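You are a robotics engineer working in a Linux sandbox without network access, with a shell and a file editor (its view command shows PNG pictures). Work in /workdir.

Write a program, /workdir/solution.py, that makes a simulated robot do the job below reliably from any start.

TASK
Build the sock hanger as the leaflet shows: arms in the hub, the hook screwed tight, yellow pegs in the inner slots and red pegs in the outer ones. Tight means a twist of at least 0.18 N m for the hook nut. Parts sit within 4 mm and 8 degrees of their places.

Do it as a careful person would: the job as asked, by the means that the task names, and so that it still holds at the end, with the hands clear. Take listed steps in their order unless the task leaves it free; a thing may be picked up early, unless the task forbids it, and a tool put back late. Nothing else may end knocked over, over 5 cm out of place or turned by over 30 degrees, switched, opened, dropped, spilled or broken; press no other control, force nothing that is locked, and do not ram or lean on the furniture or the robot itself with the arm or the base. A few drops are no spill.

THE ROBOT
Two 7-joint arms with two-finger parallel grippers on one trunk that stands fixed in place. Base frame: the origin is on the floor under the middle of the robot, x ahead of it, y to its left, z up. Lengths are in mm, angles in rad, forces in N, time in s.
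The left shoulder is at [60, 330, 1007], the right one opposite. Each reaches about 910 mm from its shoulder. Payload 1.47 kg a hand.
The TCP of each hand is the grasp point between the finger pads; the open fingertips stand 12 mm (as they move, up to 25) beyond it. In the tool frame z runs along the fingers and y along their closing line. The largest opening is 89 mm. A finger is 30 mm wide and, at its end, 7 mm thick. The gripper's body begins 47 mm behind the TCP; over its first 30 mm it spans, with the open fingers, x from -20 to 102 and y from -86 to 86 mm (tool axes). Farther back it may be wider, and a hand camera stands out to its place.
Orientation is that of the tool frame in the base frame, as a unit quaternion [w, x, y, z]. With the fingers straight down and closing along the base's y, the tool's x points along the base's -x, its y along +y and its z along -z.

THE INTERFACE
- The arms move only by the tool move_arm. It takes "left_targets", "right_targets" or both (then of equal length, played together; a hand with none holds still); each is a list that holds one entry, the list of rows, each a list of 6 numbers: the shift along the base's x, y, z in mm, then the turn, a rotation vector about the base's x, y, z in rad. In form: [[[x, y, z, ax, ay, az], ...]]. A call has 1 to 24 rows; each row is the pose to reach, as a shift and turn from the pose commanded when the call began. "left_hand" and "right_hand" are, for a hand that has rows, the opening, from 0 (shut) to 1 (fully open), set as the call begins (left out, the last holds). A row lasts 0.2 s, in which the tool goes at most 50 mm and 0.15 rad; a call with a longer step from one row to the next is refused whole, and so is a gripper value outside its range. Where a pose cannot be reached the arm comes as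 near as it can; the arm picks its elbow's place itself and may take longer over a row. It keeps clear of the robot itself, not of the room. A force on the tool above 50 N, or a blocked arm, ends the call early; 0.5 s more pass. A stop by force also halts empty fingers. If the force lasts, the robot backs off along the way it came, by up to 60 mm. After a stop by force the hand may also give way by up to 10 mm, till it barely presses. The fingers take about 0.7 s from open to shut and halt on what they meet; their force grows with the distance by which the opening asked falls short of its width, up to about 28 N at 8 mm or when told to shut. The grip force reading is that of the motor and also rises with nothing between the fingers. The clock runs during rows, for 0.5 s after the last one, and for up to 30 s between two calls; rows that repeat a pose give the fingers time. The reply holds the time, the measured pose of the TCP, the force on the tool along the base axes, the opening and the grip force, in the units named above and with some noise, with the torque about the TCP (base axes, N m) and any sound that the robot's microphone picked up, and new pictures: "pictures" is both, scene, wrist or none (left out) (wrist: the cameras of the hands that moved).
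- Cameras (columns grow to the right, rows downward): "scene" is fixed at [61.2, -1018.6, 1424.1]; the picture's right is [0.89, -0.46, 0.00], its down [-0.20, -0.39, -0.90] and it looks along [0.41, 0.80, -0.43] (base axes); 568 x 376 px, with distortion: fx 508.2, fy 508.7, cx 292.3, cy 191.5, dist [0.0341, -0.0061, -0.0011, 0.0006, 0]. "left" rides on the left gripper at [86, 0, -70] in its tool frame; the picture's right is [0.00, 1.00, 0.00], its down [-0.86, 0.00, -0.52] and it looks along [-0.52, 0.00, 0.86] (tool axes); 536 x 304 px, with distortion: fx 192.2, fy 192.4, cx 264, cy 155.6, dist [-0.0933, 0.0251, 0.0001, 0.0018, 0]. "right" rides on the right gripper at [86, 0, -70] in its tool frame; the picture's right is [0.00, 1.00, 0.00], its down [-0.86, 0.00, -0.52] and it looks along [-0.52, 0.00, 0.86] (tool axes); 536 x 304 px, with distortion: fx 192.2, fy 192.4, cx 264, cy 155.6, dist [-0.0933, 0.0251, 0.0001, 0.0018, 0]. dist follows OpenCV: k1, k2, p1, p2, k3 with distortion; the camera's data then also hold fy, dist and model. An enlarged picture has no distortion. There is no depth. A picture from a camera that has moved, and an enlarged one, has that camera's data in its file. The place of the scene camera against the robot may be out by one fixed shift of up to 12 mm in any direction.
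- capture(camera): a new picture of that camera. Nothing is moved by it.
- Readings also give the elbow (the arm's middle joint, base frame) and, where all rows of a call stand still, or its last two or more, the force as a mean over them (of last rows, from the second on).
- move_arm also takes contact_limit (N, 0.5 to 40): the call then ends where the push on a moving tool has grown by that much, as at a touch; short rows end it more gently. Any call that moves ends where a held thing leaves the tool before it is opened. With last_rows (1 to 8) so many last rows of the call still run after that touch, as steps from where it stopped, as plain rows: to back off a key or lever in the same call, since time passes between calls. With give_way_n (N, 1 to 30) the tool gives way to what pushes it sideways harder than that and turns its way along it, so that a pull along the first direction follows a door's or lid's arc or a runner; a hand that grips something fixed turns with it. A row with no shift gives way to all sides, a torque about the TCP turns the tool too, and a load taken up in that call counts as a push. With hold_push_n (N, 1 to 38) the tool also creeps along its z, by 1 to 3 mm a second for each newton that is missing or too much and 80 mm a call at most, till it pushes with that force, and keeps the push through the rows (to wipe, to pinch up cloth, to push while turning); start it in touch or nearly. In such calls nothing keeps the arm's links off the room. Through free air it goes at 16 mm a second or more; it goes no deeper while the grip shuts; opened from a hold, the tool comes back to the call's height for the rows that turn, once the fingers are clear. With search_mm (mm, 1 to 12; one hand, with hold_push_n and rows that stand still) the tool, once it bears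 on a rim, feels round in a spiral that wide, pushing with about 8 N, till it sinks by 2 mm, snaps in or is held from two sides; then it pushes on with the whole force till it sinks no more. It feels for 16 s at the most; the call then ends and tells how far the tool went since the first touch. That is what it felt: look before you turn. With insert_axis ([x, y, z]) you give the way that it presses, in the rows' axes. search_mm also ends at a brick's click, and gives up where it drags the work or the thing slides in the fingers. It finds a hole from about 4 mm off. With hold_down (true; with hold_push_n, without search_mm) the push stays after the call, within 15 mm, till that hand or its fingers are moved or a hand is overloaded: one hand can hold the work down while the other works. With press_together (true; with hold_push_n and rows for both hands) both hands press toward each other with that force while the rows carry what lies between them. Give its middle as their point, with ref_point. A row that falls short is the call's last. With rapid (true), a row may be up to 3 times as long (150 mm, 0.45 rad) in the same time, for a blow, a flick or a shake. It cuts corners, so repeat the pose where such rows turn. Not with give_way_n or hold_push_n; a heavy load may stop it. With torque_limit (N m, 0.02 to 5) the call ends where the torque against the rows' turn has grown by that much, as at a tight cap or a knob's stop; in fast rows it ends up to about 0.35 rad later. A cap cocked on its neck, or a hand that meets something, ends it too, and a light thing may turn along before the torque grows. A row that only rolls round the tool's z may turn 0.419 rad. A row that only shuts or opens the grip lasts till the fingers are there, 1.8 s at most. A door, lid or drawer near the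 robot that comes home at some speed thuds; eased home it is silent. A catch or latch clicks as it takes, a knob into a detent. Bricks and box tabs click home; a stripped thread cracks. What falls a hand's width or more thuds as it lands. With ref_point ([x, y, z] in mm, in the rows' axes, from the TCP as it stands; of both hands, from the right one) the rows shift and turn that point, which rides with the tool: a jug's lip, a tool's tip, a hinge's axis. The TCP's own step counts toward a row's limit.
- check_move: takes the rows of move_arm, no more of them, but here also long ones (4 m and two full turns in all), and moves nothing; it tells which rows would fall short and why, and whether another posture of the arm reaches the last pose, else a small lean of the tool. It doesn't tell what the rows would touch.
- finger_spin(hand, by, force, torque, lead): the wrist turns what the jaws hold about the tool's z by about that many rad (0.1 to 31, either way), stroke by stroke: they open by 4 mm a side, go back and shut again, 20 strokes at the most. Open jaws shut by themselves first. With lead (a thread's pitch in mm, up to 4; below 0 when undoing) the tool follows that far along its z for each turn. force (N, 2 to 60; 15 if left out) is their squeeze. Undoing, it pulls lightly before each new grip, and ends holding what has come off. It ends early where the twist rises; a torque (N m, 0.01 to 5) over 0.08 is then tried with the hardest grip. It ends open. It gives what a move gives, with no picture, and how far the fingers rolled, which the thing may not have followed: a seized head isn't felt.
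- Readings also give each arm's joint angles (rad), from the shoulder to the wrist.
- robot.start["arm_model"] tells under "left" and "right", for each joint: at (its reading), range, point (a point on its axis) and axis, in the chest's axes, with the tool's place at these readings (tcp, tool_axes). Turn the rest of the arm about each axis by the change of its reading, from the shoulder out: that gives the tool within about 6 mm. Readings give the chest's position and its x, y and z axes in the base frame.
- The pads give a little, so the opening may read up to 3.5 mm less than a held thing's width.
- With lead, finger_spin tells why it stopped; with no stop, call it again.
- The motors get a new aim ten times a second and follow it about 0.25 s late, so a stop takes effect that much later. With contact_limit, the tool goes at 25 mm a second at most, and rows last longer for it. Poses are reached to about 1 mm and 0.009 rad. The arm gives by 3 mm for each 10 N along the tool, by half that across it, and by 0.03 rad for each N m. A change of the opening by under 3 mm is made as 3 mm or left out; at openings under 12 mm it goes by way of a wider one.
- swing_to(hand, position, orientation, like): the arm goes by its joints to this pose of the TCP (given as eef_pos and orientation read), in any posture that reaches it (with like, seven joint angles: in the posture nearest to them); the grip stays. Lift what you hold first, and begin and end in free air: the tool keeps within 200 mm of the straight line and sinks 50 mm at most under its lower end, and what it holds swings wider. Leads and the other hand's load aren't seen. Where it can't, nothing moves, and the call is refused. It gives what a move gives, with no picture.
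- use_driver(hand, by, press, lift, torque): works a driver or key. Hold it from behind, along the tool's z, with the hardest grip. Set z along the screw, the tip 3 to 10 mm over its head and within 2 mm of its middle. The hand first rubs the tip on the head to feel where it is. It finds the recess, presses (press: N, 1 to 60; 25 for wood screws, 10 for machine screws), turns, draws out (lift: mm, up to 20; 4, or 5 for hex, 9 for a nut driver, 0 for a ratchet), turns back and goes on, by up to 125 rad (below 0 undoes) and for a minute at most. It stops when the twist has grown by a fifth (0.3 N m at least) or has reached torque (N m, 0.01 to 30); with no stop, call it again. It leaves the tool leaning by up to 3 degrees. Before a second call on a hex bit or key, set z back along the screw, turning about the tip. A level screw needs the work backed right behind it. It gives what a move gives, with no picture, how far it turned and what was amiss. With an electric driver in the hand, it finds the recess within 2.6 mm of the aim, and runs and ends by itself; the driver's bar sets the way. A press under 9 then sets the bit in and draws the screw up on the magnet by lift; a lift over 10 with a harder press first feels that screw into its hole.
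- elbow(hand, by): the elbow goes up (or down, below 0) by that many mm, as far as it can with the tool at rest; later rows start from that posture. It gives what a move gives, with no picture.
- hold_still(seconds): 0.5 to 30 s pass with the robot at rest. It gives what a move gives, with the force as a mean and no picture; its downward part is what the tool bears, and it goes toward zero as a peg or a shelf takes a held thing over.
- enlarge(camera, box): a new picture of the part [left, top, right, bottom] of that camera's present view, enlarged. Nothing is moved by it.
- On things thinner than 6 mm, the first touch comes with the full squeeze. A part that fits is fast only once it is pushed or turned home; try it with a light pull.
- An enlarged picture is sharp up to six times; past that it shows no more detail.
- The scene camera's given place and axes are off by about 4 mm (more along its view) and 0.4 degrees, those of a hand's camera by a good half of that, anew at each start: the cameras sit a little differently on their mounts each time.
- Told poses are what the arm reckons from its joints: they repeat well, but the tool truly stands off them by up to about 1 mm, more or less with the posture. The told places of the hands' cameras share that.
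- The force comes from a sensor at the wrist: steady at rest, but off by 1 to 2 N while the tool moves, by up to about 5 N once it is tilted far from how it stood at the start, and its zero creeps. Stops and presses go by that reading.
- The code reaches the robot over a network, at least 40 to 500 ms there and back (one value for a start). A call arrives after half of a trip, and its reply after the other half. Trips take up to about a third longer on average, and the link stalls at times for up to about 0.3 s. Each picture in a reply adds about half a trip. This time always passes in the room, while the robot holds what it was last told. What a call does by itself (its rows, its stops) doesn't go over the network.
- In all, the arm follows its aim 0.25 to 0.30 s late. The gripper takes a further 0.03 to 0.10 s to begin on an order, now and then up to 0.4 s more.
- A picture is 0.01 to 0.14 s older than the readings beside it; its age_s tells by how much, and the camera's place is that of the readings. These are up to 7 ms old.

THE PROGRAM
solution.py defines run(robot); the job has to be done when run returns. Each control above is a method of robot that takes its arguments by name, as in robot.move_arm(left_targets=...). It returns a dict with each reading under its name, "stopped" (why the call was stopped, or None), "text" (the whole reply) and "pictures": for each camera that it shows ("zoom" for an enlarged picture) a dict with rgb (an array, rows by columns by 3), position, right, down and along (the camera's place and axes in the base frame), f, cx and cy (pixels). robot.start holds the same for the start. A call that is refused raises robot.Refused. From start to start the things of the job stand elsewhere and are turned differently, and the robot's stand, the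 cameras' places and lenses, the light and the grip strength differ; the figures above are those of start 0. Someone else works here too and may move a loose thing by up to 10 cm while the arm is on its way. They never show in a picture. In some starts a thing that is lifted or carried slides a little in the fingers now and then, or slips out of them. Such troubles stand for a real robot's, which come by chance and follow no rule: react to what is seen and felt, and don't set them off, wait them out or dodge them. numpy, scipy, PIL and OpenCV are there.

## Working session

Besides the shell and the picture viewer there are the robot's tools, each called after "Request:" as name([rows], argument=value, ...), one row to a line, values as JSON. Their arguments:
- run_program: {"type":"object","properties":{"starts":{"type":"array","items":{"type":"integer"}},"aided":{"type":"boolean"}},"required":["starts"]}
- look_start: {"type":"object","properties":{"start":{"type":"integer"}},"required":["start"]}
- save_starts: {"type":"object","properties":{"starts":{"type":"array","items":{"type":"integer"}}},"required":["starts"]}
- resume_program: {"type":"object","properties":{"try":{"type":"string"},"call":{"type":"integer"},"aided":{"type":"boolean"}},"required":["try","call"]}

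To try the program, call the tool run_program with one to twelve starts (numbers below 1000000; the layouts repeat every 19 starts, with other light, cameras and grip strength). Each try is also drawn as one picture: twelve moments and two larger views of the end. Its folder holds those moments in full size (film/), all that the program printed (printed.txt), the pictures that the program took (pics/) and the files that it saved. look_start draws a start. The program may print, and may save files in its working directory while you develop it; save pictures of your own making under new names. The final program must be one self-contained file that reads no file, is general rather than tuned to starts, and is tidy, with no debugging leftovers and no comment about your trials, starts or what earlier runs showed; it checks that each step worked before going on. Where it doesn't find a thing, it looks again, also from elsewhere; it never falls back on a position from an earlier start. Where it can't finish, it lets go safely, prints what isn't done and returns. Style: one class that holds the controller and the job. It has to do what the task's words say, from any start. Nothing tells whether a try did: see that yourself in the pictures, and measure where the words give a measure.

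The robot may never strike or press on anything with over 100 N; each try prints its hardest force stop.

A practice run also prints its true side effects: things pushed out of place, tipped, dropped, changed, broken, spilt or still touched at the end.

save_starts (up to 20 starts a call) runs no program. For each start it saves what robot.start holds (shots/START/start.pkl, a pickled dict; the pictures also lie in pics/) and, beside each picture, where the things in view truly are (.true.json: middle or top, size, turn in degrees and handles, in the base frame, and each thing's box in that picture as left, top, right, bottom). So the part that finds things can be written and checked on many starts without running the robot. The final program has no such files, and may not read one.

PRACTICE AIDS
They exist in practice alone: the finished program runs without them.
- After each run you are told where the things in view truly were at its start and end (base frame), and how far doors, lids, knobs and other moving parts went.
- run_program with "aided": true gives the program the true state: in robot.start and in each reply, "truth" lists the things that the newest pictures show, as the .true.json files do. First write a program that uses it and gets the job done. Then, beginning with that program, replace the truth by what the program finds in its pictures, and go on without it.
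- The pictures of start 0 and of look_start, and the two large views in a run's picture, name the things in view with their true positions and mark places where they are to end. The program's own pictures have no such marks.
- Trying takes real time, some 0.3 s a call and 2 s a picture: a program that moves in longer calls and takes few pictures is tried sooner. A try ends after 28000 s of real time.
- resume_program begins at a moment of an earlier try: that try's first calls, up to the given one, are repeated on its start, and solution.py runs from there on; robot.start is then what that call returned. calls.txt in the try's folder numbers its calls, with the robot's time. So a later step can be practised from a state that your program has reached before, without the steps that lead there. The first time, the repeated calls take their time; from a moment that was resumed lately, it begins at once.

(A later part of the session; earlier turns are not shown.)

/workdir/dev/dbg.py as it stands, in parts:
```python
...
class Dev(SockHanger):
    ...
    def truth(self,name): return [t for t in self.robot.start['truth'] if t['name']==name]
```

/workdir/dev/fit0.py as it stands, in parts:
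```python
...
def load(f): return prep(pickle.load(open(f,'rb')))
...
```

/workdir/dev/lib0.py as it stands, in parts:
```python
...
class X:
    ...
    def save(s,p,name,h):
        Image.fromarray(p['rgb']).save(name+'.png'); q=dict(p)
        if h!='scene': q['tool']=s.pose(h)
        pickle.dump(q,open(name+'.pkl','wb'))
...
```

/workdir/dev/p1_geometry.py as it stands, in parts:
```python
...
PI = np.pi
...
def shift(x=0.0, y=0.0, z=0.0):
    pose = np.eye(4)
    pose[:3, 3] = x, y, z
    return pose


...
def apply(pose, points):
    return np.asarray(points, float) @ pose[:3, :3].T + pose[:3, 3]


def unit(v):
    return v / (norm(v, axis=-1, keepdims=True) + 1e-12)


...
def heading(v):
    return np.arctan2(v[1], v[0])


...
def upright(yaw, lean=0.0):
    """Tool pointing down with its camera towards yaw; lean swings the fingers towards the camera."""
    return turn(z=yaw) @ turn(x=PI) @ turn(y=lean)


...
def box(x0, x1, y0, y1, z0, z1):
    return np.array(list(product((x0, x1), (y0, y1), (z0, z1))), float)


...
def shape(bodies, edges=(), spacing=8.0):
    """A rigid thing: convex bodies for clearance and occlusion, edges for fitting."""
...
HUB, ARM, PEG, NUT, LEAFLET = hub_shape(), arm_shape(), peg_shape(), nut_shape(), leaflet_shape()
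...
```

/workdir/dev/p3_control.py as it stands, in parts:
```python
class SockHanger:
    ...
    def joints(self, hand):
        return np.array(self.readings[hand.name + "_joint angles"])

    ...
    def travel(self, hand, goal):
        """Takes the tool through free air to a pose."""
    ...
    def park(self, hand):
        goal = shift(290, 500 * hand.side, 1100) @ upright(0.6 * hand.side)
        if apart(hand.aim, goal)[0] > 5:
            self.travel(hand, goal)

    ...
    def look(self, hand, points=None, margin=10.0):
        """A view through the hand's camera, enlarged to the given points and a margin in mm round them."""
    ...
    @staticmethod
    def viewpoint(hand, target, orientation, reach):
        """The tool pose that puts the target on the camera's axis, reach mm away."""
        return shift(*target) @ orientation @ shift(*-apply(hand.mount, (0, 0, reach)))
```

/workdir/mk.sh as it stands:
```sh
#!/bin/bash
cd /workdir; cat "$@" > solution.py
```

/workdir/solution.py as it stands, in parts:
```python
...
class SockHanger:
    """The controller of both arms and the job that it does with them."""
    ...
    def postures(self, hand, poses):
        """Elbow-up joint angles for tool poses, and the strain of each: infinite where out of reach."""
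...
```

```bash
cd /workdir && python - <<'E'
import json,glob,pickle
T={}
for n in range(19):
    seen={}
    for f in sorted(glob.glob(f'shots/{n}/pics/*.true.json')):
        for t in json.load(open(f))['things']:
            if 'centre' in t: seen.setdefault(t['name'],{})[tuple(t['centre'])]=t
    T[n]={k:list(v.values()) for k,v in seen.items()}
pickle.dump(T,open('dev/truth.pkl','wb'))
for n in T: print(n, T[n]['sock hanger hub'][0]['centre'][:2], 'board',T[n]['hanger peg board'][0]['centre'][:2], 'nut',[T[n]['hook nut'][0][k] for k in('centre','yaw','tilt')])
E
python - <<'E'
import re
s=open('/workdir/dev/p3_control.py').read()
s=s.replace('''    def viewpoint(hand, target, orientation, reach):
        """The tool pose that puts the target on the camera's axis, reach mm away."""
        return shift(*target) @ orientation @ shift(*-apply(hand.mount, (0, 0, reach)))''','''    def viewpoint(hand, target, orientation, reach):
        """The tool pose that shows the target, reach mm away, in the part of the picture clear of the fingers."""
        return shift(*target) @ orientation @ shift(*-apply(hand.mount, reach * unit(np.array([0, -0.28, 1]))))''')
open('/workdir/dev/p3_control.py','w').write(s)
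E
cat > dev/e5.py <<'E'
def run(robot):
    j=Dev(robot); L,R=j.left,j.right
    tr=lambda n: j.truth(n)
    pickle.dump(robot.start['truth'],open('truth.pkl','wb'))
    hub=tr('sock hanger hub')[0]['centre']; bd=tr('hanger peg board')[0]['centre']
    j.things=[Record(pose=shift(hub[0],hub[1],844),shape=HUB),Record(pose=shift(max(bd[0]+205,hub[0]+100),hub[1],740),shape=shape([box(0,200,-330,330,0,200),box(70,200,-330,330,0,270)],spacing=100))]
    log=[]
    def shot(hand,tag,target,yaw,lean,reach,pts,margin):
        p=j.viewpoint(hand,target,upright(yaw,lean),reach)
        try: j.travel(hand,p)
        except RuntimeError as e: print(tag,'skip',e); return False
        v=j.look(hand,pts,margin); log.append((tag,v.n)); print(tag,v.n,j.joints(hand),round(j.readings['clock'],1),v.f,v.size); return True
    def near(hand,tag,c,r,reach,n):
        c=np.array(c,float); rad=heading(c-hand.points[0]); k=0
        for dy,lean in((0,.27),(1.57,.27),(-1.57,.27),(0,.6),(.8,.6),(-.8,.6)):
            if k<n: k+=shot(hand,tag,c,rad+dy,lean,reach,c[None],r)
    j.park(R)
    for hand,ys in((L,(570,330,90)),(R,(-150,-390))):
        for y in ys:
            shot(hand,'survey',(520,y,760),hand.side*PI/2,0.27,480,box(190,850,y-170,y+170,760,760),0)
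        if hand is L:
            near(L,'hub',[hub[0],hub[1],820],70,240,3)
            for a in tr('hanger arm'): near(L,'arm',a['centre'],80,220,1)
        else:
            for a in tr('hook nut'): near(R,'nut',a['centre'],55,220,3)
            for a in tr('hanger peg')[:2]: near(R,'peg',np.array(a['centre'])+[0,0,25],45,200,1)
        j.park(hand)
    pickle.dump(log,open('log.pkl','wb'))
E
./mk.sh dev/p1_geometry.py dev/p2_vision.py dev/p3_control.py dev/dbg.py dev/e5.py; python -c "import solution"
```

```text
0 [621.0, 136.0] board [554.0, -238.0] nut [[724.0, -219.0, 765.0], -89.0, 91]
1 [500.0, 298.0] board [465.0, 13.0] nut [[588.0, 65.0, 773.0], -26.0, 91]
2 [499.0, 168.0] board [418.0, -221.0] nut [[522.0, -170.0, 773.0], 15.0, 91]
3 [727.0, 146.0] board [630.0, -97.0] nut [[739.0, -47.0, 771.0], -2.0, 83]
4 [411.0, 187.0] board [424.0, -134.0] nut [[495.0, -221.0, 773.0], 75.0, 91]
5 [660.0, 143.0] board [577.0, -223.0] nut [[609.0, -127.0, 773.0], 103.0, 91]
6 [581.0, 125.0] board [560.0, -221.0] nut [[674.0, -128.0, 773.0], -8.0, 91]
7 [482.0, 107.0] board [461.0, -190.0] nut [[403.0, -324.0, 771.0], -97.0, 83]
8 [629.0, 149.0] board [520.0, -231.0] nut [[552.0, -66.0, 756.0], 110.0, 109]
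9 [706.0, 0.0] board [609.0, -259.0] nut [[664.0, -166.0, 773.0], -116.0, 91]
10 [645.0, 235.0] board [529.0, -95.0] nut [[619.0, -224.0, 768.0], -30.0, 101]
11 [550.0, 109.0] board [454.0, -152.0] nut [[539.0, -94.0, 773.0], -76.0, 91]
12 [473.0, 255.0] board [469.0, -129.0] nut [[583.0, -115.0, 773.0], 15.0, 91]
13 [468.0, 208.0] board [423.0, -76.0] nut [[556.0, 10.0, 773.0], 72.0, 91]
14 [491.0, 281.0] board [417.0, -93.0] nut [[507.0, -173.0, 773.0], 150.0, 91]
15 [503.0, 219.0] board [470.0, -100.0] nut [[594.0, 63.0, 756.0], 94.0, 109]
16 [527.0, 149.0] board [467.0, -182.0] nut [[576.0, -89.0, 771.0], 97.0, 83]
17 [628.0, 262.0] board [576.0, -3.0] nut [[715.0, 42.0, 768.0], 33.0, 101]
18 [655.0, 249.0] board [567.0, -67.0] nut [[670.0, -104.0, 773.0], 172.0, 91]
```

Request:
run_program(starts=[0], aided=true)

```text
start 0: the program ran to its end; ended at 88 s after 60 calls; force stops 0; side effects: none; picture: runs/008_start0/film.png
truly, at the start (base frame, mm): sock hanger hub middle [621.0, 136.0, 798.0], turned -176.0 degrees; hanger arm middle [493.0, 258.0, 750.0], turned 173.0 degrees; hanger peg middle [465.0, -267.0, 784.0], turned -88.0 degrees; hanger peg middle [462.0, -163.0, 784.0], turned -88.0 degrees; hanger arm middle [630.0, 477.0, 755.0], turned -97.0 degrees; hanger peg middle [542.0, -316.0, 784.0], turned -88.0 degrees; hanger peg middle [467.0, -319.0, 784.0], turned -88.0 degrees; hanger arm middle [575.0, 388.0, 758.0], turned -86.0 degrees; hanger peg middle [538.0, -212.0, 784.0], turned -88.0 degrees; hanger peg middle [540.0, -264.0, 784.0], turned -88.0 degrees; hanger arm middle [735.0, 337.0, 754.0], turned 97.0 degrees; hanger peg middle [464.0, -215.0, 784.0], turned -88.0 degrees; hanger peg middle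 [537.0, -160.0, 784.0], turned -88.0 degrees; hook nut middle [724.0, -219.0, 765.0], turned -89.0 degrees; hanger peg board middle [554.0, -238.0, 758.0], turned -88.0 degrees
truly, at the end (base frame, mm): sock hanger hub middle [621.0, 136.0, 798.0], turned -176.0 degrees; hanger arm middle [493.0, 258.0, 750.0], turned 173.0 degrees; hanger peg middle [465.0, -267.0, 784.0], turned -88.0 degrees; hanger peg middle [462.0, -163.0, 784.0], turned -88.0 degrees; hanger arm middle [630.0, 477.0, 755.0], turned -97.0 degrees; hanger peg middle [542.0, -316.0, 784.0], turned -88.0 degrees; hanger peg middle [467.0, -319.0, 784.0], turned -88.0 degrees; hanger arm middle [575.0, 388.0, 758.0], turned -86.0 degrees; hanger peg middle [538.0, -212.0, 784.0], turned -88.0 degrees; hanger peg middle [540.0, -264.0, 784.0], turned -88.0 degrees; hanger arm middle [735.0, 337.0, 754.0], turned 97.0 degrees; hanger peg middle [464.0, -215.0, 784.0], turned -88.0 degrees; hanger peg middle [537.0, -160.0, 784.0], turned -88.0 degrees; hook nut middle [724.0, -219.0, 765.0], turned -89.0 degrees
survey 1 [-0.04  0.01 -0.2   1.55 -0.27  1.52  1.34] 11.6 337.2 [536 306]
survey 2 [ 0.22  0.04  0.06  1.48 -0.26  1.69  1.83] 14.5 337.2 [536 306]
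survey skip the left hand has no free way
hub 3 [ 0.22  0.02  0.12  2.1  -0.01  0.76  0.01] 18.8 473.6 [536 306]
hub 4 [ 0.56  0.48 -0.02  1.4  -0.26  1.33  1.85] 23.1 473.6 [536 306]
hub 5 [ 0.07  0.48  0.07  1.4   0.24  1.32 -1.83] 29.7 473.6 [536 306]
arm 6 [ 0.13 -0.35  0.04  2.76  0.03  0.46 -0.03] 35.0 374.9 [536 306]
arm 7 [-0.24  0.13 -0.02  2.23  0.    0.52  0.  ] 39.4 374.9 [536 306]
arm 8 [-0.16 -0.09  0.05  2.48  0.01  0.48 -0.  ] 41.9 374.9 [536 306]
arm 9 [-0.01  0.38  0.01  1.88 -0.    0.61  0.01] 45.0 374.9 [536 306]
survey 10 [ 0.59  0.37  0.02  1.03 -0.24  1.9   2.12] 54.7 337.2 [536 306]
survey 11 [ 0.3  -0.02 -0.15  1.55 -0.27  1.65  1.71] 58.4 337.2 [536 306]
nut 12 [ 0.14  0.36  0.02  1.87 -0.02  0.64  0.01] 62.5 559.8 [536 306]
nut 13 [-0.04  0.89  0.04  0.95  0.24  1.36 -1.81] 67.9 559.8 [536 306]
nut 14 [ 0.38  0.87 -0.05  0.98 -0.24  1.35  1.81] 75.4 559.8 [536 306]
peg 15 [ 0.15 -0.56  0.    2.79  0.    0.65  0.  ] 80.7 626.2 [536 306]
peg 16 [ 0.38 -0.46  0.01  2.72  0.01  0.61 -0.01] 84.1 626.2 [536 306]
```

```bash
cd /workdir && cat > dev/show.py <<'E'
# usage: show.py rundir cols scale n1 n2 ...   (views by number; a-b ranges)
import sys,pickle
from PIL import Image, ImageDraw
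d=sys.argv[1]; cols=int(sys.argv[2]); sc=float(sys.argv[3]); ns=[]
for a in sys.argv[4:]:
    ns+=list(range(int(a.split('-')[0]),int(a.split('-')[-1])+1))
ims=[Image.fromarray(pickle.load(open(f'{d}/v{n:03d}.pkl','rb'))['rgb']) for n in ns]
w=int(536*sc);h=int(306*sc)
W=Image.new('RGB',(w*cols,h*((len(ims)+cols-1)//cols)))
for k,(n,i) in enumerate(zip(ns,ims)):
    i=i.resize((int(i.width*sc),int(i.height*sc)),Image.LANCZOS); ImageDraw.Draw(i).text((3,3),str(n),fill=(255,255,0))
    W.paste(i,((k%cols)*w,(k//cols)*h))
W.save('/tmp/m.png')
E
python dev/show.py runs/008_start0 3 1 1 2 10 11 3 4 6 7 12 13 14 15
```

```text
(no output)
```

View /tmp/m.png

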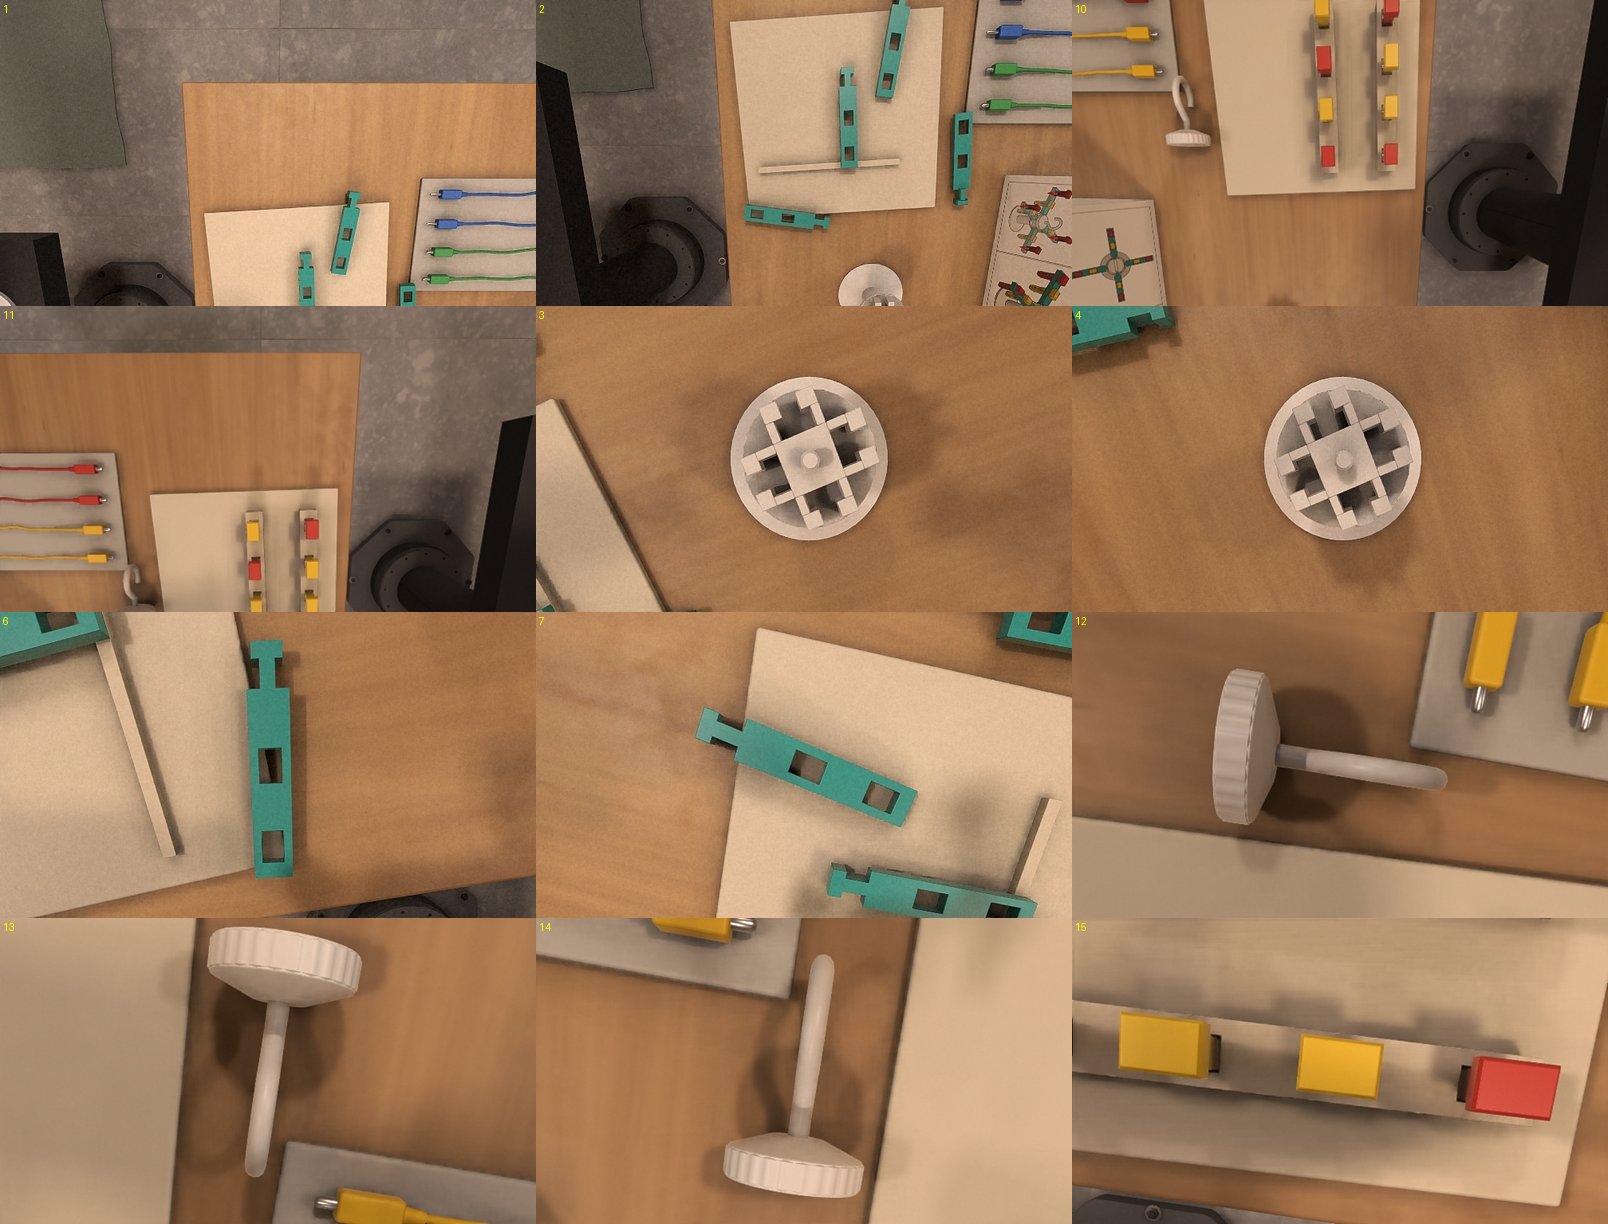

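```bash
cd /workdir && python - <<'E'
import pickle,sys
sys.path.insert(0,'.')
from solution import *
st=pickle.load(open('shots/0/start.pkl','rb'))
j=SockHanger(Record(start=st))
for y in (570,330,90,-150,-390):
  for hand in (j.left,j.right):
    out=[]
    for yaw in (PI/2,-PI/2):
        p=j.viewpoint(hand,(530,y,760),upright(yaw,0.27),480)
        q,s=j.postures(hand,p); out.append((round(float(s[0]),2),q[0].round(2)))
    print(y,hand.name,out)
E
python - <<'E'
s=open('/workdir/dev/e5.py').read()
s=s.replace("""    for hand,ys in((L,(570,330,90)),(R,(-150,-390))):
        for y in ys:
            shot(hand,'survey',(520,y,760),hand.side*PI/2,0.27,480,box(190,850,y-170,y+170,760,760),0)
""","""    for hand,ys in((L,(570,330,90)),(R,(-150,-390))):
        for y in ys:
            if shot(hand,'survey',(530,y,760),-hand.side*PI/2,0.27,480,box(200,860,y-170,y+170,760,760),0) and y in(330,90,-150):
                v=j.look(hand); log.append(('full',v.n))
""")
open('/workdir/dev/e5.py','w').write(s)
E
```

```text
570 left [(0.0, array([-0.23,  0.05,  0.  ,  1.5 , -0.26,  1.53,  1.34])), (inf, array([-0.69,  0.81,  0.  ,  0.45,  0.26,  2.2 , -2.12]))]
570 right [(inf, array([ 1.03,  1.23,  0.  ,  0.45, -3.04, -1.16,  2.55])), (inf, array([ 1.13,  1.47,  0.  ,  0.45,  3.1 , -1.36, -0.42]))]
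330 left [(0.0, array([ 0.27,  0.07,  0.  ,  1.44, -0.26,  1.7 ,  1.82])), (0.0, array([-0.28,  0.07,  0.  ,  1.44,  0.26,  1.7 , -1.82]))]
330 right [(inf, array([ 0.87,  0.27,  0.  ,  1.42, -3.1 , -0.61,  2.41])), (inf, array([ 1.03,  0.97,  0.  ,  0.45,  3.05, -1.34, -0.49]))]
90 left [(inf, array([ 0.69,  0.81,  0.  ,  0.45, -0.26,  2.2 ,  2.12])), (0.0, array([ 0.23,  0.05,  0.  ,  1.5 ,  0.26,  1.53, -1.34]))]
90 right [(0.0, array([ 0.55,  0.33,  0.  ,  1.15,  0.23,  1.52, -1.01])), (inf, array([ 0.85,  1.13,  0.  ,  0.45,  3.03, -1.82, -0.72]))]
-150 left [(inf, array([ 0.91,  0.93,  0.  ,  0.45,  3.04, -1.58, -0.65])), (0.1, array([ 0.64,  0.5 ,  0.  ,  0.89,  0.22,  1.58, -0.91]))]
-150 right [(0.0, array([ 0.11,  0.02,  0.  ,  1.53,  0.27,  1.57, -1.46])), (0.02, array([ 0.6 ,  0.41,  0.  ,  0.96, -0.24,  1.91,  2.1 ]))]
-390 left [(inf, array([ 1.06,  1.08,  0.  ,  0.45,  3.06, -1.34, -0.46])), (inf, array([ 0.92,  0.82,  0.  ,  0.5 , -3.08, -1.14,  2.48]))]
-390 right [(0.0, array([-0.39,  0.16,  0.  ,  1.33,  0.25,  1.75, -1.93])), (0.0, array([ 0.15,  0.02,  0.  ,  1.51, -0.27,  1.65,  1.71]))]
```

```bash
cd /workdir && python - <<'E'
s=open('/workdir/dev/e5.py').read()
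s=s.replace("-hand.side*PI/2,0.27,480","(PI/2 if y in(570,-150) else -PI/2),0.27,480")
open('/workdir/dev/e5.py','w').write(s)
E
./mk.sh dev/p1_geometry.py dev/p2_vision.py dev/p3_control.py dev/dbg.py dev/e5.py; python -c "import solution"
```

```text
(no output)
```

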